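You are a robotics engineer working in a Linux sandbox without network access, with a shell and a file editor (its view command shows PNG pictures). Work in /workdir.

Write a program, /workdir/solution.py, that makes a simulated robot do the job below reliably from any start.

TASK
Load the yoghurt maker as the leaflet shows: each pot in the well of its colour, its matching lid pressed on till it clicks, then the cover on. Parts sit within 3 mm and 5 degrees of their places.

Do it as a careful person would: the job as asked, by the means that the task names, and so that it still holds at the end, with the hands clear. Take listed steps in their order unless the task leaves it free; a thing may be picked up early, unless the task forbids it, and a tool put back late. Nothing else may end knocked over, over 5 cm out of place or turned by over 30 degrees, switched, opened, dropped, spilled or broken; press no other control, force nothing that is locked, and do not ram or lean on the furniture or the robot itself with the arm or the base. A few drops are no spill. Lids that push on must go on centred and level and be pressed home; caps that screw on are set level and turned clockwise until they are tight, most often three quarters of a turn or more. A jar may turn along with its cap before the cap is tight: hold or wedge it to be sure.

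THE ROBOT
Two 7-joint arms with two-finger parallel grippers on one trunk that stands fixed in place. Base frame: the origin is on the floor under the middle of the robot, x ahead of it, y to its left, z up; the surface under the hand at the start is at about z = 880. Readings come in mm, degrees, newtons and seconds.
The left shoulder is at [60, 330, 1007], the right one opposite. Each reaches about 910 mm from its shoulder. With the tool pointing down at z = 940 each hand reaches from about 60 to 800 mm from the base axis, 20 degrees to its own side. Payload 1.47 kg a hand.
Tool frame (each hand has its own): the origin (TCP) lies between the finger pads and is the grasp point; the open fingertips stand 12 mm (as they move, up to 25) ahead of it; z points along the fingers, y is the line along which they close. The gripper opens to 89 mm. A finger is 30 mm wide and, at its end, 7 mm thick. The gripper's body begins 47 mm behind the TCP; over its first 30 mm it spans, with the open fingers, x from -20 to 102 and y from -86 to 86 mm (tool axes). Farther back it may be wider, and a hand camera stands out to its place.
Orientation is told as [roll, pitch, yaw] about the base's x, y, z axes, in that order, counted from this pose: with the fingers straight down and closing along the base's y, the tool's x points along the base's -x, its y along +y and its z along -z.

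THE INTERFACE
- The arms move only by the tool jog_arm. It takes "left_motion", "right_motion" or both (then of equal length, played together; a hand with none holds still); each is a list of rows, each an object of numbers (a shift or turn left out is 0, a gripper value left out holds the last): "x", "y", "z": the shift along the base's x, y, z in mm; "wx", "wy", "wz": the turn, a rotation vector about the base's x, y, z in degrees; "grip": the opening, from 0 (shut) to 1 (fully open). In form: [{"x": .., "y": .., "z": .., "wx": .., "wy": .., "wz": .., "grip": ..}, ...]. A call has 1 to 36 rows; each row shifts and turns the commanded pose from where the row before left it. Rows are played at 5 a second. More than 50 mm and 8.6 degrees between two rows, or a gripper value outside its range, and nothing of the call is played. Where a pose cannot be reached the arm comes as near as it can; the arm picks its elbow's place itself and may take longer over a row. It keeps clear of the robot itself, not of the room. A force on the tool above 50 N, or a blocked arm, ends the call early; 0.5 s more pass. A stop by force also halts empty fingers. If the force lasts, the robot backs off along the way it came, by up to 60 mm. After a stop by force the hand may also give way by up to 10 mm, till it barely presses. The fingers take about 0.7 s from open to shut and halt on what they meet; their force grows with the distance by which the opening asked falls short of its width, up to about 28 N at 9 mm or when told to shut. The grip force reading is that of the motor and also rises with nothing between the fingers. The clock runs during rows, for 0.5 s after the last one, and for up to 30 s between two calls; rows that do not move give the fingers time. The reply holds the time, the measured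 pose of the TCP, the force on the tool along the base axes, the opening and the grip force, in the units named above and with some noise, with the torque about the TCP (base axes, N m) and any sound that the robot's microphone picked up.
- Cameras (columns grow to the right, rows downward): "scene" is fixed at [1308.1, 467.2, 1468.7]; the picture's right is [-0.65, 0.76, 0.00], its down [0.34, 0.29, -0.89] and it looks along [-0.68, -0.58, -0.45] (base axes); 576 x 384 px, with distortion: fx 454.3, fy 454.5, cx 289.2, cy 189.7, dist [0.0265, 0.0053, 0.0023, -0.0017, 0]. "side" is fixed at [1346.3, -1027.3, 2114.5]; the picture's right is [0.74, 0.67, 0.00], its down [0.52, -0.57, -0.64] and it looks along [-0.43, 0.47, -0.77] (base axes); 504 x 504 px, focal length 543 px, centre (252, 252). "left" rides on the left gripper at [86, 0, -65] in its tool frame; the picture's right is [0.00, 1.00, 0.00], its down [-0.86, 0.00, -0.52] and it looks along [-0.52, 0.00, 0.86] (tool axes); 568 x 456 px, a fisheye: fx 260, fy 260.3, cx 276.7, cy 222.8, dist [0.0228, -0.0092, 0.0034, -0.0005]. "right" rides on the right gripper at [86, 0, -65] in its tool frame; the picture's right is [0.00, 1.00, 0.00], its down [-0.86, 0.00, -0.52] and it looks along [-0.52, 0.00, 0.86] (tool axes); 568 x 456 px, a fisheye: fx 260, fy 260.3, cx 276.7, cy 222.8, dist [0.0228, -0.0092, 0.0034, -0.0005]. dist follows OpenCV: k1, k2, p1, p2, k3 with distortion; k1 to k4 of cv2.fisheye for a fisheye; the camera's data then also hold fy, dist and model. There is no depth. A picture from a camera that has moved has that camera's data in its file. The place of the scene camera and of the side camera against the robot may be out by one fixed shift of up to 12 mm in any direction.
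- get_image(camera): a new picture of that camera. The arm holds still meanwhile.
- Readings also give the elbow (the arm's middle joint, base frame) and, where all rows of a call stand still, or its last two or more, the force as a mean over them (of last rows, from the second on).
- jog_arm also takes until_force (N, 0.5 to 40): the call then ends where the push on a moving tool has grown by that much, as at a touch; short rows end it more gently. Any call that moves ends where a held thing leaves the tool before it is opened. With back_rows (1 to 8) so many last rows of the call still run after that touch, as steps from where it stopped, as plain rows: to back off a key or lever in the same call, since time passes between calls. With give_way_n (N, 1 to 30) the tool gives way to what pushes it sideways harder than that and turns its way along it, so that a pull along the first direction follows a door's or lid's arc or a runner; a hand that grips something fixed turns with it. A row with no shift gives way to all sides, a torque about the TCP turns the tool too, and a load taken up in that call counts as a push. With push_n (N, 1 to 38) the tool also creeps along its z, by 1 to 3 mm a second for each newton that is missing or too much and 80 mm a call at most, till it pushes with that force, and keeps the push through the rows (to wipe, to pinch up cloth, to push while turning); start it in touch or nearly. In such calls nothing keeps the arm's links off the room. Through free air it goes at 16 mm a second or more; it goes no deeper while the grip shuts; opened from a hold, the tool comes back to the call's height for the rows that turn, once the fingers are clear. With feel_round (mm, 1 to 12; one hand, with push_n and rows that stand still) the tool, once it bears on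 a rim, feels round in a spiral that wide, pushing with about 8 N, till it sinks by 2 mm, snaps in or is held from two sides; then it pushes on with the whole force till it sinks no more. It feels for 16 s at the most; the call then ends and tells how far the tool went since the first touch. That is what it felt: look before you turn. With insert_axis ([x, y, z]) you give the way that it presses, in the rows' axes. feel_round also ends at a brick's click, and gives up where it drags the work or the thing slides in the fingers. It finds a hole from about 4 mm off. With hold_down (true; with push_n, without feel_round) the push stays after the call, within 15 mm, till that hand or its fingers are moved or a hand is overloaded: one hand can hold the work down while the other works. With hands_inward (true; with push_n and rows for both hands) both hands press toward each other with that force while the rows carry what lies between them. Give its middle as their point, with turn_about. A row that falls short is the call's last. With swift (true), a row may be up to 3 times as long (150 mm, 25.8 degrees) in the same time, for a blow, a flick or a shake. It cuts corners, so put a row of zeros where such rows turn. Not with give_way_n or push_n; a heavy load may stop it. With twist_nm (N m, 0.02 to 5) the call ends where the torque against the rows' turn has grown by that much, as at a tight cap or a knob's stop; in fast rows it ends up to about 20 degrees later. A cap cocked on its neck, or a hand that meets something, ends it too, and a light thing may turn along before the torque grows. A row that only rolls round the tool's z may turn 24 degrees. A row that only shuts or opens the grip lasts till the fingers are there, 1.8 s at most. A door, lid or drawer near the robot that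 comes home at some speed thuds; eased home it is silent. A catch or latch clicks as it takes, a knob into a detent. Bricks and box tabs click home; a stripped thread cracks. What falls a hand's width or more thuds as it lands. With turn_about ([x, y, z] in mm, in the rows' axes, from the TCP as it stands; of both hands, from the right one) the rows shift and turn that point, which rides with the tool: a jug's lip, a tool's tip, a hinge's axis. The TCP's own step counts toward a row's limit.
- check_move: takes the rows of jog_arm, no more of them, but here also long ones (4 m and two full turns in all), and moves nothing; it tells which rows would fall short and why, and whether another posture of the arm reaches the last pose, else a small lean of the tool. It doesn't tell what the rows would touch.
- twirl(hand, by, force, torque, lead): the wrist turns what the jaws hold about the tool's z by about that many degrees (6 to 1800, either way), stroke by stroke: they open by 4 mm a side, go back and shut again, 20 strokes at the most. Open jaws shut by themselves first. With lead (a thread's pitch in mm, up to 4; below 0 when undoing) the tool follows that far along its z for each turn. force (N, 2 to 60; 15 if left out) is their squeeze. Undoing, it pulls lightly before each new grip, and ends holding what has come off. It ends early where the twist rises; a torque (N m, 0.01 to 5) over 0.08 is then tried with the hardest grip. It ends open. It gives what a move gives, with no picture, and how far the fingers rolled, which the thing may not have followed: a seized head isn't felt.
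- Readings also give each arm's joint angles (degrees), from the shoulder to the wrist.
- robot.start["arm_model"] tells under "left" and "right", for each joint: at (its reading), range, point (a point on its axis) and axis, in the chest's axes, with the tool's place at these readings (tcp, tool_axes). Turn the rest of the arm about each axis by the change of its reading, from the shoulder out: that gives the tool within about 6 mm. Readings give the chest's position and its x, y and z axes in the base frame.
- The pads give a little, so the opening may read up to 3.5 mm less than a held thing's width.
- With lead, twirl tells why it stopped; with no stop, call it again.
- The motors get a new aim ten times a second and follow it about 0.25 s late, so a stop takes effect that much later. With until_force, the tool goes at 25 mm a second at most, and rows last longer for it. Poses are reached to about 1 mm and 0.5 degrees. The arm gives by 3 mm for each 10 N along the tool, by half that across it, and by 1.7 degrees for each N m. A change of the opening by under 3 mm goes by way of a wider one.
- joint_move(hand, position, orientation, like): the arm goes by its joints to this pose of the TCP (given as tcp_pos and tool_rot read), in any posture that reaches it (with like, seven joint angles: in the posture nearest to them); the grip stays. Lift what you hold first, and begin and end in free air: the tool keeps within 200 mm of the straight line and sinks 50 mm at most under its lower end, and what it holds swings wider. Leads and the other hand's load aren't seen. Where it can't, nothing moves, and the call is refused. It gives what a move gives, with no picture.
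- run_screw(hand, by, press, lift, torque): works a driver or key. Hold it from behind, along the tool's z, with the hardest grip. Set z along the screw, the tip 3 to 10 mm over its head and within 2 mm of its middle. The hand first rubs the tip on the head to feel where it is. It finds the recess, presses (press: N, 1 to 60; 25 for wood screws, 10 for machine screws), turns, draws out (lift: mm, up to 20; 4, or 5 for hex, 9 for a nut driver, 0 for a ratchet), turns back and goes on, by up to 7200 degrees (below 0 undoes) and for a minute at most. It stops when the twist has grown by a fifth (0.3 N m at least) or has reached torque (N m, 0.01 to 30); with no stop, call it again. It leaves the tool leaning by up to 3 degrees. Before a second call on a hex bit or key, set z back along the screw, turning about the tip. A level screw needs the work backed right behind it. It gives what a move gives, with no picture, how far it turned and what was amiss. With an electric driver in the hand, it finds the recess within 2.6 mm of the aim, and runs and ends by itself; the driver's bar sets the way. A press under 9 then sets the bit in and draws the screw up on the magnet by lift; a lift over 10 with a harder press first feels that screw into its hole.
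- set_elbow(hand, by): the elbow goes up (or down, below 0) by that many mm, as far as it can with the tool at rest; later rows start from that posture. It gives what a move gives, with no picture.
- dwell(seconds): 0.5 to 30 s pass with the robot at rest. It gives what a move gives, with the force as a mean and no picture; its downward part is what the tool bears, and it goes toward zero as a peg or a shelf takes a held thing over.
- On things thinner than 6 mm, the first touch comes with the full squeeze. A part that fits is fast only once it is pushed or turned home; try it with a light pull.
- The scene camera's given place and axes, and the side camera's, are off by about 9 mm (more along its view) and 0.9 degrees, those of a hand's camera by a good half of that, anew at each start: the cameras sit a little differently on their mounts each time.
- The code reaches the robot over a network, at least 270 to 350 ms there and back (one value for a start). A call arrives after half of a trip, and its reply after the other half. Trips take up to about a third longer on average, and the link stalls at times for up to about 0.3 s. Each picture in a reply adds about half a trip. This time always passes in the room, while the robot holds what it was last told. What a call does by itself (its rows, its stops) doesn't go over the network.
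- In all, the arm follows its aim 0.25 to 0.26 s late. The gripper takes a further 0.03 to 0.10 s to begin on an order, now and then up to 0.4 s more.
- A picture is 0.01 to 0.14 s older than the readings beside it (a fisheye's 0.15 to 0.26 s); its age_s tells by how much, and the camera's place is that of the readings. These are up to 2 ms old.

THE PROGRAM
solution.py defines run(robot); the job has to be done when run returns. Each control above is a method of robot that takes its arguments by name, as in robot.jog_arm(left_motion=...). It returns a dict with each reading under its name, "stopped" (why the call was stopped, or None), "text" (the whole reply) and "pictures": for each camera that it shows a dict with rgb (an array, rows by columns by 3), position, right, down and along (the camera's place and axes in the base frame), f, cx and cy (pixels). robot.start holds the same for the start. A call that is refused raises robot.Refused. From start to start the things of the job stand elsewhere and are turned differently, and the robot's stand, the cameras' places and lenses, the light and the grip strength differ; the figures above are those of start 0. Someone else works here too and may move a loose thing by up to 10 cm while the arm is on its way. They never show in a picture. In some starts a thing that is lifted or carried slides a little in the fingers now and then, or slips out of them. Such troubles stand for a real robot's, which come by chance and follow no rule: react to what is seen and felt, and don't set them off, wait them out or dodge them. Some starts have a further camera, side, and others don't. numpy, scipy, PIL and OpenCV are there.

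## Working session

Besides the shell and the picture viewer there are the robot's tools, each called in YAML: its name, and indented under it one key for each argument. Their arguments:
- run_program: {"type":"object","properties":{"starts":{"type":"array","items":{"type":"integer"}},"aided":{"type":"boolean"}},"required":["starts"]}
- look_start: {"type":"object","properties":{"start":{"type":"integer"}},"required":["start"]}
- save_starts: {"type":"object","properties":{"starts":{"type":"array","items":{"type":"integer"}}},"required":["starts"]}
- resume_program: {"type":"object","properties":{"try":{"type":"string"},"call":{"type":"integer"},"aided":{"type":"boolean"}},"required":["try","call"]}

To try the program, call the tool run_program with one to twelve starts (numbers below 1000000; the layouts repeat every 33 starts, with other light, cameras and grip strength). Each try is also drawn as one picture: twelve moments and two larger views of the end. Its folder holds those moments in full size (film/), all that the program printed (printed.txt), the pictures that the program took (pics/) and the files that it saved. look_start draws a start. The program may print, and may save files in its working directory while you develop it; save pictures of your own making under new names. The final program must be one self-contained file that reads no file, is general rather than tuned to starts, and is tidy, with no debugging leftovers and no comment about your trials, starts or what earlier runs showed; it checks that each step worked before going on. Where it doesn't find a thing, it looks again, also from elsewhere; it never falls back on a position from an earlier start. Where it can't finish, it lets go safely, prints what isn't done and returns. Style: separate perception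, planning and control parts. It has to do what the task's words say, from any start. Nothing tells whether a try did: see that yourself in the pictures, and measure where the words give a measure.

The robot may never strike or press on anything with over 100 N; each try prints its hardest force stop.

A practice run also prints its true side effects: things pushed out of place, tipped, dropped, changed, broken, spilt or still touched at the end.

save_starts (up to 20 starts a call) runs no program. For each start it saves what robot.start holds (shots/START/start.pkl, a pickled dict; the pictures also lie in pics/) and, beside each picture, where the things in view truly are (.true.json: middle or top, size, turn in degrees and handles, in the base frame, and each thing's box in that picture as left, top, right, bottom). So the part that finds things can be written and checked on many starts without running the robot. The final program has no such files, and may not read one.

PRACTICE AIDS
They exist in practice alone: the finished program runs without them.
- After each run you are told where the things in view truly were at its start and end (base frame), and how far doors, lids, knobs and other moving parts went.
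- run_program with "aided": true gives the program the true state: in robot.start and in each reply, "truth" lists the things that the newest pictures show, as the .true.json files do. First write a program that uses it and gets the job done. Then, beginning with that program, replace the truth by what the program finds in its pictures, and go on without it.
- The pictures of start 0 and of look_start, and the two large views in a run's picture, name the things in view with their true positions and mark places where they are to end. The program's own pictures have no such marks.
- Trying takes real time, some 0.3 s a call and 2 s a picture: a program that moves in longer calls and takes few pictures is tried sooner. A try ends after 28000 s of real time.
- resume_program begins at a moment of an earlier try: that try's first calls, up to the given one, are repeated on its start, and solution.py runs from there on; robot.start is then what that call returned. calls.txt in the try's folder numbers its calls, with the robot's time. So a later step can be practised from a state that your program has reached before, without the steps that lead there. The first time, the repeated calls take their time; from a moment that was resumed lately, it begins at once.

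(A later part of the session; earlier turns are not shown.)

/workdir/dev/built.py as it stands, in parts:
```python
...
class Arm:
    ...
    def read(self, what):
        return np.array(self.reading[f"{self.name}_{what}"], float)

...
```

run_program:
  starts: [98,99,100,101,102,103,104,105,106,107]

```text
start 98: the program ran to its end; ended at 618 s after 313 calls; force stops 0; side effects: none; picture: runs/029_start98/film.png
truly, at the start (base frame, mm): yoghurt maker middle [585.0, -235.0, 905.0], turned -92.0 degrees; plain yoghurt pot middle [697.0, 39.0, 925.0], turned -92.0 degrees; strawberry yoghurt pot middle [334.0, -49.0, 916.0], turned 155.0 degrees; lemon yoghurt pot middle [697.0, 211.0, 925.0], turned -110.0 degrees; pistachio yoghurt pot middle [610.0, 211.0, 925.0], turned -74.0 degrees; blueberry yoghurt pot middle [675.0, -60.0, 925.0], turned 175.0 degrees; chocolate yoghurt pot middle [602.0, 125.0, 925.0], turned -76.0 degrees; yoghurt maker cover middle [539.0, -496.0, 927.0], turned 93.0 degrees; white pot lid middle [522.0, 247.0, 897.0], turned -179.0 degrees; red pot lid middle [426.0, -25.0, 888.0], turned -32.0 degrees; yellow pot lid middle [535.0, -57.0, 897.0], turned 156.0 degrees; green pot lid middle [301.0, 110.0, 888.0], turned -83.0 degrees; blue pot lid middle [610.0, 39.0, 897.0], turned 90.0 degrees; brown pot lid middle [519.0, 114.0, 897.0], turned 89.0 degrees; lever middle [662.0, 370.0, 1069.0], turned to 0.1 degrees (shut 0.0, open 85.0); yoghurt pot board middle [610.0, 82.0, 884.0], turned -90.0 degrees
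truly, at the end (base frame, mm): yoghurt maker middle [585.0, -235.0, 905.0], turned -92.0 degrees; plain yoghurt pot middle [586.0, -307.0, 940.0], turned 151.0 degrees; strawberry yoghurt pot middle [650.0, -274.0, 940.0], turned 102.0 degrees; lemon yoghurt pot middle [653.0, -202.0, 940.0], turned -178.0 degrees; pistachio yoghurt pot middle [591.0, -163.0, 940.0], turned -168.0 degrees; blueberry yoghurt pot middle [528.0, -197.0, 940.0], turned 174.0 degrees; chocolate yoghurt pot middle [524.0, -269.0, 940.0], turned -139.0 degrees; yoghurt maker cover middle [589.0, -235.0, 971.0], turned 122.0 degrees; white pot lid middle [586.0, -307.0, 973.0], turned -76.0 degrees; red pot lid middle [650.0, -274.0, 973.0], turned -165.0 degrees; yellow pot lid middle [653.0, -202.0, 973.0], turned 118.0 degrees; green pot lid middle [591.0, -163.0, 973.0], turned -116.0 degrees; blue pot lid middle [528.0, -197.0, 973.0], turned -13.0 degrees; brown pot lid middle [524.0, -269.0, 973.0], turned 34.0 degrees; nut bowl middle [520.0, 510.0, 901.0], turned 90.0 degrees; lever middle [662.0, 370.0, 1069.0], turned to 0.1 degrees (shut 0.0, open 85.0)
truly, parts that move: lever turns from 0 (shut) to 85 (open) degrees: 0.1 at the start, 0.1 to 0.1 on the way, 0.1 at the end; switch turns from -7 (shut) to 7 (open) degrees: -7 at the start, -7 to -7 on the way, -7 at the end; second upper bench drawer from the left slides from 0 (shut) to 405 (open) mm: 0 at the start, 0 to 0 on the way, 0 at the end; sandwich press switch turns from -7 (shut) to 7 (open) degrees: -7 at the start, -7 to -7 on the way, -7 at the end; third upper bench drawer from the left slides from 0 (shut) to 405 (open) mm: 0 at the start, 0 to 0 on the way, 0 at the end; reamer turns from 0 (shut) to 90 (open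) degrees: 0 at the start, 0 to 0 on the way, 0 at the end
The yoghurt maker is loaded and covered.

start 99: the program ran to its end; ended at 714 s after 360 calls; force stops 0; side effects: none; picture: runs/029_start99/film.png
truly, at the start (base frame, mm): yoghurt maker middle [603.0, -184.0, 905.0], turned -92.0 degrees; plain yoghurt pot middle [697.0, 89.0, 925.0], turned -92.0 degrees; strawberry yoghurt pot middle [349.0, 239.0, 916.0], turned -144.0 degrees; lemon yoghurt pot middle [691.0, 271.0, 925.0], turned -78.0 degrees; pistachio yoghurt pot middle [397.0, -25.0, 916.0], turned -14.0 degrees; blueberry yoghurt pot middle [697.0, 3.0, 925.0], turned -83.0 degrees; chocolate yoghurt pot middle [697.0, 175.0, 925.0], turned -101.0 degrees; yoghurt maker cover middle [591.0, -444.0, 927.0], turned -84.0 degrees; white pot lid middle [604.0, 290.0, 897.0], turned -33.0 degrees; red pot lid middle [523.0, 3.0, 897.0], turned 90.0 degrees; yellow pot lid middle [610.0, 3.0, 897.0], turned 90.0 degrees; green pot lid middle [577.0, 172.0, 897.0], turned 22.0 degrees; blue pot lid middle [610.0, 89.0, 897.0], turned 90.0 degrees; brown pot lid middle [485.0, 134.0, 897.0], turned -135.0 degrees; yoghurt pot board middle [610.0, 132.0, 884.0], turned -90.0 degrees; lever middle [662.0, 420.0, 1069.0], turned to 0.1 degrees (shut 0.0, open 85.0)
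truly, at the end (base frame, mm): yoghurt maker middle [603.0, -184.0, 905.0], turned -92.0 degrees; plain yoghurt pot middle [604.0, -256.0, 940.0], turned 13.0 degrees; strawberry yoghurt pot middle [668.0, -222.0, 940.0], turned 145.0 degrees; lemon yoghurt pot middle [670.0, -150.0, 940.0], turned -102.0 degrees; pistachio yoghurt pot middle [608.0, -112.0, 940.0], turned -30.0 degrees; blueberry yoghurt pot middle [545.0, -145.0, 940.0], turned -117.0 degrees; chocolate yoghurt pot middle [543.0, -217.0, 940.0], turned 165.0 degrees; yoghurt maker cover middle [606.0, -183.0, 971.0], turned -57.0 degrees; white pot lid middle [604.0, -256.0, 973.0], turned 53.0 degrees; red pot lid middle [668.0, -222.0, 973.0], turned -37.0 degrees; yellow pot lid middle [670.0, -150.0, 973.0], turned 75.0 degrees; green pot lid middle [608.0, -112.0, 973.0], turned -4.0 degrees; blue pot lid middle [545.0, -145.0, 973.0], turned -16.0 degrees; brown pot lid middle [543.0, -217.0, 973.0], turned 166.0 degrees; lever middle [662.0, 420.0, 1069.0], turned to 0.1 degrees (shut 0.0, open 85.0); walnut middle [508.0, 552.0, 903.0], turned -54.0 degrees
truly, parts that move: lever turns from 0 (shut) to 85 (open) degrees: 0.1 at the start, 0.1 to 0.1 on the way, 0.1 at the end; switch turns from -7 (shut) to 7 (open) degrees: -7 at the start, -7 to -7 on the way, -7 at the end; sandwich press switch turns from -7 (shut) to 7 (open) degrees: -7 at the start, -7 to -7 on the way, -7 at the end; reamer turns from 0 (shut) to 90 (open) degrees: 0 at the start, 0 to 0 on the way, 0 at the end; second upper bench drawer from the left slides from 0 (shut) to 405 (open) mm: 0 at the start, 0 to 0 on the way, 0 at the end; third upper bench drawer from the left slides from 0 (shut) to 405 (open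) mm: 0 at the start, 0 to 0 on the way, 0 at the end
yellow pot: it slipped out of the fingers; looking again
The yoghurt maker is loaded and covered.

start 100: the program ran to its end; ended at 681 s after 336 calls; force stops 0; side effects: none; picture: runs/029_start100/film.png
truly, at the start (base frame, mm): yoghurt maker middle [611.0, -236.0, 905.0], turned -90.0 degrees; plain yoghurt pot middle [617.0, 31.0, 925.0], turned -157.0 degrees; strawberry yoghurt pot middle [610.0, 125.0, 925.0], turned -65.0 degrees; lemon yoghurt pot middle [697.0, 211.0, 925.0], turned -110.0 degrees; pistachio yoghurt pot middle [599.0, 235.0, 925.0], turned 103.0 degrees; blueberry yoghurt pot middle [697.0, -47.0, 925.0], turned -83.0 degrees; chocolate yoghurt pot middle [697.0, 125.0, 925.0], turned -101.0 degrees; yoghurt maker cover middle [592.0, -483.0, 927.0], turned -89.0 degrees; white pot lid middle [330.0, 208.0, 888.0], turned -50.0 degrees; red pot lid middle [436.0, -172.0, 888.0], turned -166.0 degrees; yellow pot lid middle [610.0, -47.0, 897.0], turned 90.0 degrees; green pot lid middle [518.0, 80.0, 897.0], turned -97.0 degrees; blue pot lid middle [435.0, 206.0, 888.0], turned 90.0 degrees; brown pot lid middle [375.0, -60.0, 888.0], turned -46.0 degrees; yoghurt pot board middle [610.0, 82.0, 884.0], turned -90.0 degrees; lever middle [662.0, 370.0, 1069.0], turned to 0.1 degrees (shut 0.0, open 85.0)
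truly, at the end (base frame, mm): yoghurt maker middle [611.0, -236.0, 905.0], turned -90.0 degrees; plain yoghurt pot middle [615.0, -308.0, 940.0], turned 105.0 degrees; strawberry yoghurt pot middle [678.0, -272.0, 940.0], turned -170.0 degrees; lemon yoghurt pot middle [676.0, -201.0, 940.0], turned 162.0 degrees; pistachio yoghurt pot middle [615.0, -165.0, 940.0], turned -26.0 degrees; blueberry yoghurt pot middle [552.0, -199.0, 940.0], turned -95.0 degrees; chocolate yoghurt pot middle [553.0, -272.0, 940.0], turned 74.0 degrees; yoghurt maker cover middle [616.0, -236.0, 971.0], turned -63.0 degrees; white pot lid middle [615.0, -308.0, 973.0], turned 116.0 degrees; red pot lid middle [678.0, -272.0, 973.0], turned 83.0 degrees; yellow pot lid middle [676.0, -201.0, 973.0], turned 69.0 degrees; green pot lid middle [615.0, -165.0, 973.0], turned -111.0 degrees; blue pot lid middle [552.0, -199.0, 973.0], turned -34.0 degrees; brown pot lid middle [553.0, -272.0, 973.0], turned -96.0 degrees; walnut middle [507.0, 502.0, 903.0], turned -54.0 degrees; nut bowl middle [520.0, 510.0, 901.0], turned 90.0 degrees
truly, parts that move: lever turns from 0 (shut) to 85 (open) degrees: 0.1 at the start, 0.1 to 0.1 on the way, 0.1 at the end; switch turns from -7 (shut) to 7 (open) degrees: -7 at the start, -7 to -7 on the way, -7 at the end; second upper bench drawer from the left slides from 0 (shut) to 405 (open) mm: 0 at the start, 0 to 0 on the way, 0 at the end; sandwich press switch turns from -7 (shut) to 7 (open) degrees: -7 at the start, -7 to -7 on the way, -7 at the end; reamer turns from 0 (shut) to 90 (open) degrees: 0 at the start, 0 to 0 on the way, 0 at the end; third upper bench drawer from the left slides from 0 (shut) to 405 (open) mm: 0 at the start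, 0 to 0 on the way, 0 at the end
brown pot: it is not where it was; looking again
The yoghurt maker is loaded and covered.

start 101: the program ran to its end; ended at 552 s after 280 calls; force stops 0; side effects: none; picture: runs/029_start101/film.png
truly, at the start (base frame, mm): yoghurt maker middle [506.0, -272.0, 905.0], turned 4.0 degrees; plain yoghurt pot middle [698.0, 6.0, 925.0], turned -92.0 degrees; strawberry yoghurt pot middle [611.0, 92.0, 925.0], turned -65.0 degrees; lemon yoghurt pot middle [698.0, 178.0, 925.0], turned -110.0 degrees; pistachio yoghurt pot middle [583.0, 178.0, 925.0], turned -104.0 degrees; blueberry yoghurt pot middle [698.0, -80.0, 925.0], turned -83.0 degrees; chocolate yoghurt pot middle [698.0, 92.0, 925.0], turned -101.0 degrees; yoghurt maker cover middle [587.0, -556.0, 927.0], turned -89.0 degrees; white pot lid middle [500.0, 173.0, 897.0], turned -170.0 degrees; red pot lid middle [477.0, -83.0, 896.0], turned 0.0 degrees; yellow pot lid middle [564.0, -95.0, 897.0], turned -105.0 degrees; green pot lid middle [524.0, 91.0, 897.0], turned 90.0 degrees; blue pot lid middle [380.0, -13.0, 888.0], turned -143.0 degrees; brown pot lid middle [524.0, 5.0, 897.0], turned 90.0 degrees; lever middle [662.0, 320.0, 1069.0], turned to 0.1 degrees (shut 0.0, open 85.0); second upper bench drawer from the left middle [413.0, -33.0, 754.0], slid to 0.0 (shut 0.0, open 405.0)
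truly, at the end (base frame, mm): yoghurt maker middle [506.0, -272.0, 905.0], turned 4.0 degrees; plain yoghurt pot middle [578.0, -264.0, 940.0], turned 88.0 degrees; strawberry yoghurt pot middle [538.0, -204.0, 940.0], turned 29.0 degrees; lemon yoghurt pot middle [467.0, -210.0, 940.0], turned -168.0 degrees; pistachio yoghurt pot middle [435.0, -274.0, 940.0], turned -79.0 degrees; blueberry yoghurt pot middle [475.0, -334.0, 940.0], turned -120.0 degrees; chocolate yoghurt pot middle [547.0, -329.0, 940.0], turned 149.0 degrees; yoghurt maker cover middle [508.0, -270.0, 971.0], turned -58.0 degrees; white pot lid middle [578.0, -264.0, 973.0], turned 163.0 degrees; red pot lid middle [538.0, -204.0, 973.0], turned -15.0 degrees; yellow pot lid middle [467.0, -210.0, 973.0], turned 167.0 degrees; green pot lid middle [435.0, -274.0, 973.0], turned 11.0 degrees; blue pot lid middle [475.0, -334.0, 973.0], turned 175.0 degrees; brown pot lid middle [547.0, -329.0, 973.0], turned -39.0 degrees; nut bowl middle [520.0, 460.0, 901.0], turned 90.0 degrees; lever middle [662.0, 320.0, 1069.0], turned to 0.1 degrees (shut 0.0, open 85.0)
truly, parts that move: lever turns from 0 (shut) to 85 (open) degrees: 0.1 at the start, 0.1 to 0.1 on the way, 0.1 at the end; second upper bench drawer from the left slides from 0 (shut) to 405 (open) mm: 0 at the start, 0 to 0 on the way, 0 at the end; vent key slides from 0 (shut) to 2 (open) mm: -0 at the start, -0 to -0 on the way, -0 at the end; sandwich press switch turns from -7 (shut) to 7 (open) degrees: -7 at the start, -7 to -7 on the way, -7 at the end; switch turns from -7 (shut) to 7 (open) degrees: -7 at the start, -7 to -7 on the way, -7 at the end; second lower bench drawer from the left slides from 0 (shut) to 405 (open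) mm: 0 at the start, 0 to 0 on the way, 0 at the end; third upper bench drawer from the left slides from 0 (shut) to 405 (open) mm: 0 at the start, 0 to 0 on the way, 0 at the end
The yoghurt maker is loaded and covered.

start 102: the program ran to its end; ended at 624 s after 319 calls; force stops 0; side effects: none; picture: runs/029_start102/film.png
truly, at the start (base frame, mm): yoghurt maker middle [655.0, -330.0, 905.0], turned -90.0 degrees; plain yoghurt pot middle [747.0, -61.0, 925.0], turned -92.0 degrees; strawberry yoghurt pot middle [579.0, 142.0, 925.0], turned -152.0 degrees; lemon yoghurt pot middle [747.0, 111.0, 925.0], turned -110.0 degrees; pistachio yoghurt pot middle [662.0, 132.0, 925.0], turned -11.0 degrees; blueberry yoghurt pot middle [747.0, -147.0, 925.0], turned -83.0 degrees; chocolate yoghurt pot middle [644.0, 36.0, 925.0], turned -170.0 degrees; yoghurt maker cover middle [658.0, -593.0, 927.0], turned -7.0 degrees; white pot lid middle [421.0, 132.0, 888.0], turned -172.0 degrees; red pot lid middle [636.0, -161.0, 897.0], turned 162.0 degrees; yellow pot lid middle [572.0, -71.0, 897.0], turned 77.0 degrees; green pot lid middle [540.0, 21.0, 897.0], turned 66.0 degrees; blue pot lid middle [459.0, -267.0, 888.0], turned 101.0 degrees; brown pot lid middle [422.0, -101.0, 888.0], turned -92.0 degrees; lever middle [712.0, 270.0, 1069.0], turned to 0.1 degrees (shut 0.0, open 85.0); yoghurt pot board middle [660.0, -18.0, 884.0], turned -90.0 degrees
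truly, at the end (base frame, mm): yoghurt maker middle [655.0, -330.0, 905.0], turned -90.0 degrees; plain yoghurt pot middle [659.0, -402.0, 940.0], turned 172.0 degrees; strawberry yoghurt pot middle [720.0, -366.0, 940.0], turned 148.0 degrees; lemon yoghurt pot middle [721.0, -294.0, 940.0], turned 9.0 degrees; pistachio yoghurt pot middle [659.0, -258.0, 940.0], turned -138.0 degrees; blueberry yoghurt pot middle [596.0, -295.0, 940.0], turned -172.0 degrees; chocolate yoghurt pot middle [595.0, -366.0, 940.0], turned 145.0 degrees; yoghurt maker cover middle [658.0, -332.0, 971.0], turned 14.0 degrees; white pot lid middle [659.0, -402.0, 973.0], turned 4.0 degrees; red pot lid middle [720.0, -366.0, 973.0], turned 74.0 degrees; yellow pot lid middle [721.0, -294.0, 973.0], turned 48.0 degrees; green pot lid middle [659.0, -258.0, 973.0], turned -101.0 degrees; blue pot lid middle [596.0, -295.0, 973.0], turned 23.0 degrees; brown pot lid middle [595.0, -366.0, 973.0], turned -134.0 degrees; walnut middle [558.0, 402.0, 903.0], turned -54.0 degrees; walnut middle [571.0, 425.0, 902.0], turned -178.0 degrees
truly, parts that move: lever turns from 0 (shut) to 85 (open) degrees: 0.1 at the start, 0.1 to 0.1 on the way, 0.1 at the end; switch turns from -7 (shut) to 7 (open) degrees: -7 at the start, -7 to -7 on the way, -7 at the end; vent key slides from 0 (shut) to 2 (open) mm: -0 at the start, -0 to -0 on the way, -0 at the end; second upper bench drawer from the left slides from 0 (shut) to 405 (open) mm: 0 at the start, 0 to 0 on the way, 0 at the end; reamer turns from 0 (shut) to 90 (open) degrees: 0 at the start, 0 to 0 on the way, 0 at the end; sandwich press switch turns from -7 (shut) to 7 (open) degrees: -7 at the start, -7 to -7 on the way, -7 at the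 end; third upper bench drawer from the left slides from 0 (shut) to 405 (open) mm: 0 at the start, 0 to 0 on the way, 0 at the end
The yoghurt maker is loaded and covered.

start 103: the program ran to its end; ended at 621 s after 311 calls; force stops 0; side effects: none; picture: runs/029_start103/film.png
truly, at the start (base frame, mm): yoghurt maker middle [605.0, -180.0, 905.0], turned -90.0 degrees; plain yoghurt pot middle [694.0, 18.0, 925.0], turned 29.0 degrees; strawberry yoghurt pot middle [610.0, 175.0, 925.0], turned -65.0 degrees; lemon yoghurt pot middle [697.0, 261.0, 925.0], turned -110.0 degrees; pistachio yoghurt pot middle [610.0, 261.0, 925.0], turned -74.0 degrees; blueberry yoghurt pot middle [415.0, -61.0, 916.0], turned 71.0 degrees; chocolate yoghurt pot middle [697.0, 175.0, 925.0], turned -101.0 degrees; yoghurt maker cover middle [537.0, -453.0, 927.0], turned 91.0 degrees; white pot lid middle [343.0, 58.0, 888.0], turned -81.0 degrees; red pot lid middle [523.0, 3.0, 897.0], turned 90.0 degrees; yellow pot lid middle [610.0, 3.0, 897.0], turned 90.0 degrees; green pot lid middle [523.0, 175.0, 897.0], turned 90.0 degrees; blue pot lid middle [610.0, 89.0, 897.0], turned 90.0 degrees; brown pot lid middle [523.0, 89.0, 897.0], turned 90.0 degrees; yoghurt pot board middle [610.0, 132.0, 884.0], turned -90.0 degrees; lever middle [662.0, 420.0, 1069.0], turned to 0.1 degrees (shut 0.0, open 85.0)
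truly, at the end (base frame, mm): yoghurt maker middle [605.0, -180.0, 905.0], turned -90.0 degrees; plain yoghurt pot middle [608.0, -252.0, 940.0], turned -104.0 degrees; strawberry yoghurt pot middle [671.0, -216.0, 940.0], turned -157.0 degrees; lemon yoghurt pot middle [671.0, -144.0, 940.0], turned 168.0 degrees; pistachio yoghurt pot middle [609.0, -107.0, 940.0], turned -155.0 degrees; blueberry yoghurt pot middle [546.0, -143.0, 940.0], turned 61.0 degrees; chocolate yoghurt pot middle [546.0, -216.0, 940.0], turned 176.0 degrees; yoghurt maker cover middle [609.0, -181.0, 971.0], turned 120.0 degrees; white pot lid middle [608.0, -252.0, 973.0], turned 95.0 degrees; red pot lid middle [671.0, -216.0, 973.0], turned -39.0 degrees; yellow pot lid middle [671.0, -144.0, 973.0], turned 78.0 degrees; green pot lid middle [609.0, -107.0, 973.0], turned 69.0 degrees; blue pot lid middle [546.0, -143.0, 973.0], turned -16.0 degrees; brown pot lid middle [546.0, -216.0, 973.0], turned 40.0 degrees; lever middle [662.0, 420.0, 1069.0], turned to 0.1 degrees (shut 0.0, open 85.0); walnut middle [507.0, 552.0, 903.0], turned -54.0 degrees
truly, parts that move: lever turns from 0 (shut) to 85 (open) degrees: 0.1 at the start, 0.1 to 0.1 on the way, 0.1 at the end; switch turns from -7 (shut) to 7 (open) degrees: -7 at the start, -7 to -7 on the way, -7 at the end; sandwich press switch turns from -7 (shut) to 7 (open) degrees: -7 at the start, -7 to -7 on the way, -7 at the end; reamer turns from 0 (shut) to 90 (open) degrees: 0 at the start, 0 to 0 on the way, 0 at the end
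The yoghurt maker is loaded and covered.

start 104: the program ran to its end; ended at 681 s after 338 calls; force stops 0; side effects: none; picture: runs/029_start104/film.png
truly, at the start (base frame, mm): yoghurt maker middle [568.0, -196.0, 905.0], turned -1.0 degrees; plain yoghurt pot middle [697.0, 89.0, 925.0], turned -92.0 degrees; strawberry yoghurt pot middle [405.0, 61.0, 916.0], turned -164.0 degrees; lemon yoghurt pot middle [697.0, 261.0, 925.0], turned -110.0 degrees; pistachio yoghurt pot middle [606.0, 187.0, 925.0], turned 129.0 degrees; blueberry yoghurt pot middle [416.0, 154.0, 916.0], turned 81.0 degrees; chocolate yoghurt pot middle [697.0, 175.0, 925.0], turned -101.0 degrees; yoghurt maker cover middle [541.0, -446.0, 927.0], turned 91.0 degrees; white pot lid middle [466.0, 262.0, 894.0], turned 16.0 degrees; red pot lid middle [497.0, -7.0, 897.0], turned -113.0 degrees; yellow pot lid middle [610.0, 3.0, 897.0], turned 90.0 degrees; green pot lid middle [523.0, 175.0, 897.0], turned 90.0 degrees; blue pot lid middle [610.0, 89.0, 897.0], turned 90.0 degrees; brown pot lid middle [523.0, 89.0, 897.0], turned 90.0 degrees; yoghurt pot board middle [610.0, 132.0, 884.0], turned -90.0 degrees; lever middle [662.0, 420.0, 1069.0], turned to 0.1 degrees (shut 0.0, open 85.0)
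truly, at the end (base frame, mm): yoghurt maker middle [568.0, -196.0, 905.0], turned -1.0 degrees; plain yoghurt pot middle [641.0, -194.0, 940.0], turned -161.0 degrees; strawberry yoghurt pot middle [605.0, -131.0, 940.0], turned 180.0 degrees; lemon yoghurt pot middle [534.0, -129.0, 940.0], turned -157.0 degrees; pistachio yoghurt pot middle [497.0, -191.0, 940.0], turned -160.0 degrees; blueberry yoghurt pot middle [530.0, -254.0, 940.0], turned 37.0 degrees; chocolate yoghurt pot middle [604.0, -255.0, 940.0], turned -153.0 degrees; yoghurt maker cover middle [569.0, -193.0, 971.0], turned 115.0 degrees; white pot lid middle [641.0, -194.0, 973.0], turned -78.0 degrees; red pot lid middle [605.0, -131.0, 973.0], turned -129.0 degrees; yellow pot lid middle [534.0, -129.0, 973.0], turned -15.0 degrees; green pot lid middle [497.0, -191.0, 973.0], turned 25.0 degrees; blue pot lid middle [530.0, -254.0, 973.0], turned 62.0 degrees; brown pot lid middle [604.0, -255.0, 973.0], turned -57.0 degrees; lever middle [662.0, 420.0, 1069.0], turned to 0.1 degrees (shut 0.0, open 85.0); walnut middle [508.0, 552.0, 903.0], turned -54.0 degrees
truly, parts that move: lever turns from 0 (shut) to 85 (open) degrees: 0.1 at the start, 0.1 to 0.1 on the way, 0.1 at the end; switch turns from -7 (shut) to 7 (open) degrees: -7 at the start, -7 to -7 on the way, -7 at the end; second upper bench drawer from the left slides from 0 (shut) to 405 (open) mm: 0 at the start, 0 to 0 on the way, 0 at the end; sandwich press switch turns from -7 (shut) to 7 (open) degrees: -7 at the start, -7 to -7 on the way, -7 at the end; third upper bench drawer from the left slides from 0 (shut) to 405 (open) mm: 0 at the start, 0 to 0 on the way, 0 at the end; reamer turns from 0 (shut) to 90 (open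) degrees: 0 at the start, 0 to 0 on the way, 0 at the end
brown pot: the fingers did not get round it; looking again
green lid: it slipped out of the fingers; looking again
The yoghurt maker is loaded and covered.

start 105: the program ran to its end; ended at 654 s after 323 calls; force stops 0; side effects: none; picture: runs/029_start105/film.png
truly, at the start (base frame, mm): yoghurt maker middle [607.0, -225.0, 905.0], turned -89.0 degrees; plain yoghurt pot middle [697.0, 82.0, 925.0], turned 104.0 degrees; strawberry yoghurt pot middle [368.0, 96.0, 916.0], turned 160.0 degrees; lemon yoghurt pot middle [697.0, 211.0, 925.0], turned -110.0 degrees; pistachio yoghurt pot middle [610.0, 211.0, 925.0], turned -74.0 degrees; blueberry yoghurt pot middle [697.0, -47.0, 925.0], turned -83.0 degrees; chocolate yoghurt pot middle [487.0, 121.0, 925.0], turned 92.0 degrees; yoghurt maker cover middle [597.0, -479.0, 927.0], turned -90.0 degrees; white pot lid middle [523.0, 211.0, 897.0], turned 90.0 degrees; red pot lid middle [523.0, -47.0, 897.0], turned 90.0 degrees; yellow pot lid middle [610.0, -47.0, 897.0], turned 90.0 degrees; green pot lid middle [401.0, -117.0, 888.0], turned -121.0 degrees; blue pot lid middle [610.0, 39.0, 897.0], turned 90.0 degrees; brown pot lid middle [523.0, 39.0, 897.0], turned 90.0 degrees; lever middle [662.0, 370.0, 1069.0], turned to 0.1 degrees (shut 0.0, open 85.0); yoghurt pot board middle [610.0, 82.0, 884.0], turned -90.0 degrees
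truly, at the end (base frame, mm): yoghurt maker middle [607.0, -225.0, 905.0], turned -89.0 degrees; plain yoghurt pot middle [612.0, -297.0, 940.0], turned -54.0 degrees; strawberry yoghurt pot middle [674.0, -260.0, 940.0], turned 98.0 degrees; lemon yoghurt pot middle [671.0, -188.0, 940.0], turned 158.0 degrees; pistachio yoghurt pot middle [609.0, -152.0, 940.0], turned 164.0 degrees; blueberry yoghurt pot middle [547.0, -189.0, 940.0], turned -92.0 degrees; chocolate yoghurt pot middle [548.0, -261.0, 940.0], turned 105.0 degrees; yoghurt maker cover middle [610.0, -224.0, 971.0], turned -64.0 degrees; white pot lid middle [612.0, -297.0, 973.0], turned 69.0 degrees; red pot lid middle [674.0, -260.0, 973.0], turned -4.0 degrees; yellow pot lid middle [671.0, -188.0, 973.0], turned 78.0 degrees; green pot lid middle [609.0, -152.0, 973.0], turned -127.0 degrees; blue pot lid middle [547.0, -189.0, 973.0], turned -9.0 degrees; brown pot lid middle [548.0, -261.0, 973.0], turned 42.0 degrees; walnut middle [508.0, 502.0, 903.0], turned -54.0 degrees; nut bowl middle [520.0, 510.0, 901.0], turned 90.0 degrees
truly, parts that move: lever turns from 0 (shut) to 85 (open) degrees: 0.1 at the start, 0.1 to 0.1 on the way, 0.1 at the end; switch turns from -7 (shut) to 7 (open) degrees: -7 at the start, -7 to -7 on the way, -7 at the end; sandwich press switch turns from -7 (shut) to 7 (open) degrees: -7 at the start, -7 to -7 on the way, -7 at the end; second upper bench drawer from the left slides from 0 (shut) to 405 (open) mm: 0 at the start, 0 to 0 on the way, 0 at the end; third upper bench drawer from the left slides from 0 (shut) to 405 (open) mm: 0 at the start, 0 to 0 on the way, 0 at the end
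brown pot: it slipped out of the fingers; looking again
The yoghurt maker is loaded and covered.

start 106: the program ran to its end; ended at 629 s after 324 calls; force stops 0; side effects: none; picture: runs/029_start106/film.png
truly, at the start (base frame, mm): yoghurt maker middle [605.0, -180.0, 905.0], turned -90.0 degrees; plain yoghurt pot middle [527.0, 83.0, 925.0], turned -97.0 degrees; strawberry yoghurt pot middle [610.0, 175.0, 925.0], turned -65.0 degrees; lemon yoghurt pot middle [697.0, 261.0, 925.0], turned -110.0 degrees; pistachio yoghurt pot middle [610.0, 261.0, 925.0], turned -74.0 degrees; blueberry yoghurt pot middle [697.0, 3.0, 925.0], turned -83.0 degrees; chocolate yoghurt pot middle [697.0, 175.0, 925.0], turned -101.0 degrees; yoghurt maker cover middle [601.0, -435.0, 927.0], turned -90.0 degrees; white pot lid middle [310.0, 175.0, 888.0], turned 162.0 degrees; red pot lid middle [523.0, 3.0, 897.0], turned 90.0 degrees; yellow pot lid middle [398.0, -113.0, 888.0], turned 162.0 degrees; green pot lid middle [511.0, 218.0, 897.0], turned -163.0 degrees; blue pot lid middle [402.0, 107.0, 888.0], turned 62.0 degrees; brown pot lid middle [623.0, 77.0, 897.0], turned 178.0 degrees; lever middle [662.0, 420.0, 1069.0], turned to 0.1 degrees (shut 0.0, open 85.0); yoghurt pot board middle [610.0, 132.0, 884.0], turned -90.0 degrees
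truly, at the end (base frame, mm): yoghurt maker middle [605.0, -180.0, 905.0], turned -90.0 degrees; plain yoghurt pot middle [609.0, -252.0, 940.0], turned 152.0 degrees; strawberry yoghurt pot middle [670.0, -215.0, 940.0], turned -172.0 degrees; lemon yoghurt pot middle [671.0, -143.0, 940.0], turned 160.0 degrees; pistachio yoghurt pot middle [607.0, -108.0, 940.0], turned -154.0 degrees; blueberry yoghurt pot middle [547.0, -144.0, 940.0], turned -121.0 degrees; chocolate yoghurt pot middle [545.0, -215.0, 940.0], turned 160.0 degrees; yoghurt maker cover middle [609.0, -180.0, 971.0], turned -64.0 degrees; white pot lid middle [609.0, -252.0, 973.0], turned -31.0 degrees; red pot lid middle [670.0, -215.0, 973.0], turned -35.0 degrees; yellow pot lid middle [671.0, -143.0, 973.0], turned 122.0 degrees; green pot lid middle [607.0, -108.0, 973.0], turned -45.0 degrees; blue pot lid middle [547.0, -144.0, 973.0], turned -58.0 degrees; brown pot lid middle [545.0, -215.0, 973.0], turned 135.0 degrees; lever middle [662.0, 420.0, 1069.0], turned to 0.1 degrees (shut 0.0, open 85.0); walnut middle [507.0, 552.0, 903.0], turned -54.0 degrees
truly, parts that move: lever turns from 0 (shut) to 85 (open) degrees: 0.1 at the start, 0.1 to 0.1 on the way, 0.1 at the end; switch turns from -7 (shut) to 7 (open) degrees: -7 at the start, -7 to -7 on the way, -7 at the end; second upper bench drawer from the left slides from 0 (shut) to 405 (open) mm: 0 at the start, 0 to 0 on the way, 0 at the end; sandwich press switch turns from -7 (shut) to 7 (open) degrees: -7 at the start, -7 to -7 on the way, -7 at the end; reamer turns from 0 (shut) to 90 (open) degrees: 0 at the start, 0 to 0 on the way, 0 at the end; third upper bench drawer from the left slides from 0 (shut) to 405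 (open) mm: 0 at the start, 0 to 0 on the way, 0 at the end
The yoghurt maker is loaded and covered.

start 107: the program ran to its end; ended at 620 s after 309 calls; force stops 0; side effects: none; picture: runs/029_start107/film.png
truly, at the start (base frame, mm): yoghurt maker middle [605.0, -230.0, 905.0], turned -90.0 degrees; plain yoghurt pot middle [697.0, 39.0, 925.0], turned -92.0 degrees; strawberry yoghurt pot middle [606.0, 33.0, 925.0], turned -70.0 degrees; lemon yoghurt pot middle [697.0, 211.0, 925.0], turned -110.0 degrees; pistachio yoghurt pot middle [574.0, 166.0, 925.0], turned 101.0 degrees; blueberry yoghurt pot middle [697.0, -47.0, 925.0], turned -83.0 degrees; chocolate yoghurt pot middle [697.0, 125.0, 925.0], turned -101.0 degrees; yoghurt maker cover middle [597.0, -476.0, 927.0], turned -89.0 degrees; white pot lid middle [345.0, 66.0, 888.0], turned -170.0 degrees; red pot lid middle [523.0, -47.0, 897.0], turned 90.0 degrees; yellow pot lid middle [610.0, -47.0, 897.0], turned 90.0 degrees; green pot lid middle [345.0, 208.0, 888.0], turned 159.0 degrees; blue pot lid middle [372.0, -80.0, 888.0], turned 65.0 degrees; brown pot lid middle [523.0, 39.0, 897.0], turned 90.0 degrees; yoghurt pot board middle [610.0, 82.0, 884.0], turned -90.0 degrees; lever middle [662.0, 370.0, 1069.0], turned to 0.1 degrees (shut 0.0, open 85.0)
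truly, at the end (base frame, mm): yoghurt maker middle [605.0, -230.0, 905.0], turned -90.0 degrees; plain yoghurt pot middle [609.0, -302.0, 940.0], turned 11.0 degrees; strawberry yoghurt pot middle [671.0, -266.0, 940.0], turned -110.0 degrees; lemon yoghurt pot middle [670.0, -194.0, 940.0], turned 164.0 degrees; pistachio yoghurt pot middle [607.0, -158.0, 940.0], turned 37.0 degrees; blueberry yoghurt pot middle [546.0, -193.0, 940.0], turned -92.0 degrees; chocolate yoghurt pot middle [547.0, -266.0, 940.0], turned 171.0 degrees; yoghurt maker cover middle [608.0, -230.0, 971.0], turned -64.0 degrees; white pot lid middle [609.0, -302.0, 973.0], turned 10.0 degrees; red pot lid middle [671.0, -266.0, 973.0], turned -5.0 degrees; yellow pot lid middle [670.0, -194.0, 973.0], turned 78.0 degrees; green pot lid middle [607.0, -158.0, 973.0], turned 126.0 degrees; blue pot lid middle [546.0, -193.0, 973.0], turned -42.0 degrees; brown pot lid middle [547.0, -266.0, 973.0], turned 44.0 degrees; nut bowl middle [520.0, 510.0, 901.0], turned 90.0 degrees; lever middle [662.0, 370.0, 1069.0], turned to 0.1 degrees (shut 0.0, open 85.0)
truly, parts that move: lever turns from 0 (shut) to 85 (open) degrees: 0.1 at the start, 0.1 to 0.1 on the way, 0.1 at the end; switch turns from -7 (shut) to 7 (open) degrees: -7 at the start, -7 to -7 on the way, -7 at the end; second upper bench drawer from the left slides from 0 (shut) to 405 (open) mm: 0 at the start, 0 to 0 on the way, 0 at the end; sandwich press switch turns from -7 (shut) to 7 (open) degrees: -7 at the start, -7 to -7 on the way, -7 at the end; third upper bench drawer from the left slides from 0 (shut) to 405 (open) mm: 0 at the start, 0 to 0 on the way, 0 at the end; reamer turns from 0 (shut) to 90 (open) degrees: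 0 at the start, 0 to 0 on the way, 0 at the end; first upper bench drawer from the left slides from 0 (shut) to 405 (open) mm: 0 at the start, 0 to 0 on the way, 0 at the end
The yoghurt maker is loaded and covered.
```

```bash
cd /workdir; ls runs/029_start104 | head; ls runs/029_start104/film | head -30; cat > dev/tol.py <<'EOF'
import numpy as np,sys
# maker x,y,yaw ; white, red, yellow, green, blue, brown pots ; cover
D={98:(585,-235,-92,586,-307,650,-274,653,-202,591,-163,528,-197,524,-269,589,-235),
99:(603,-184,-92,604,-256,668,-222,670,-150,608,-112,545,-145,543,-217,606,-183),
100:(611,-236,-90,615,-308,678,-272,676,-201,615,-165,552,-199,553,-272,616,-236),
101:(506,-272,4,578,-264,538,-204,467,-210,435,-274,475,-334,547,-329,508,-270),
102:(655,-330,-90,659,-402,720,-366,721,-294,659,-258,596,-295,595,-366,658,-332),
103:(605,-180,-90,608,-252,671,-216,671,-144,609,-107,546,-143,546,-216,609,-181),
104:(568,-196,-1,641,-194,605,-131,534,-129,497,-191,530,-254,604,-255,569,-193),
105:(607,-225,-89,612,-297,674,-260,671,-188,609,-152,547,-189,548,-261,610,-224),
106:(605,-180,-90,609,-252,670,-215,671,-143,607,-108,547,-144,545,-215,609,-180),
107:(605,-230,-90,609,-302,671,-266,670,-194,607,-158,546,-193,547,-266,608,-230)}
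exec(sys.stdin.read() if len(sys.argv)>1 else '')
h=lambda a:np.stack([np.cos(np.radians(a)),np.sin(np.radians(a))],-1)
for s,d in D.items():
    c=np.array(d[:2])+3.3*h(d[2]+90.); P=np.array(d[3:],float).reshape(-1,2)
    print(s,'pots',np.linalg.norm(P[:6]-c-72*h(d[2]+60.*np.arange(6)),axis=1).round(1),'cover',np.linalg.norm(P[6]-c).round(1),'cover vs pots',np.linalg.norm(P[6]-P[:6].mean(0)).round(1))
EOF
python3 dev/tol.py; for s in $(seq 98 107); do echo -n "$s: "; grep -c -i "snap" runs/029_start$s/calls.txt; done | xargs
```

```text
calls.txt
film
film.png
pics
printed.txt
solution.py
00_0s.png
01_28s.png
02_55s.png
03_107s.png
04_133s.png
05_168s.png
06_213s.png
07_267s.png
08_341s.png
09_444s.png
10_550s.png
11_681s.png
98 pots [0.2 1.  1.3 0.2 0.8 0.7] cover 0.7 cover vs pots 0.5
99 pots [0.2 0.7 0.3 0.8 1.  1. ] cover 1.2 cover vs pots 0.7
100 pots [0.7 1.3 1.2 1.2 1.  1.1] cover 1.7 cover vs pots 1.2
101 pots [0.5 0.7 1.8 1.1 1.  1.1] cover 2.6 cover vs pots 1.6
102 pots [0.7 0.7 0.3 0.7 1.  0.9] cover 2.0 cover vs pots 1.9
103 pots [0.3 0.3 0.3 1.2 1.  0.1] cover 1.2 cover vs pots 1.4
104 pots [1.  0.1 1.1 1.  1.1 1.2] cover 1.0 cover vs pots 0.8
105 pots [0.4 0.7 1.  1.  1.1 1.2] cover 1.0 cover vs pots 0.5
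106 pots [0.7 1.2 1.1 1.3 1.1 1.4] cover 0.7 cover vs pots 1.0
107 pots [0.7 0.3 0.7 1.3 1.  1.1] cover 0.3 cover vs pots 0.4
98: 0 99: 0 100: 0 101: 0 102: 0 103: 0 104: 0 105: 0 106: 0 107: 0
```

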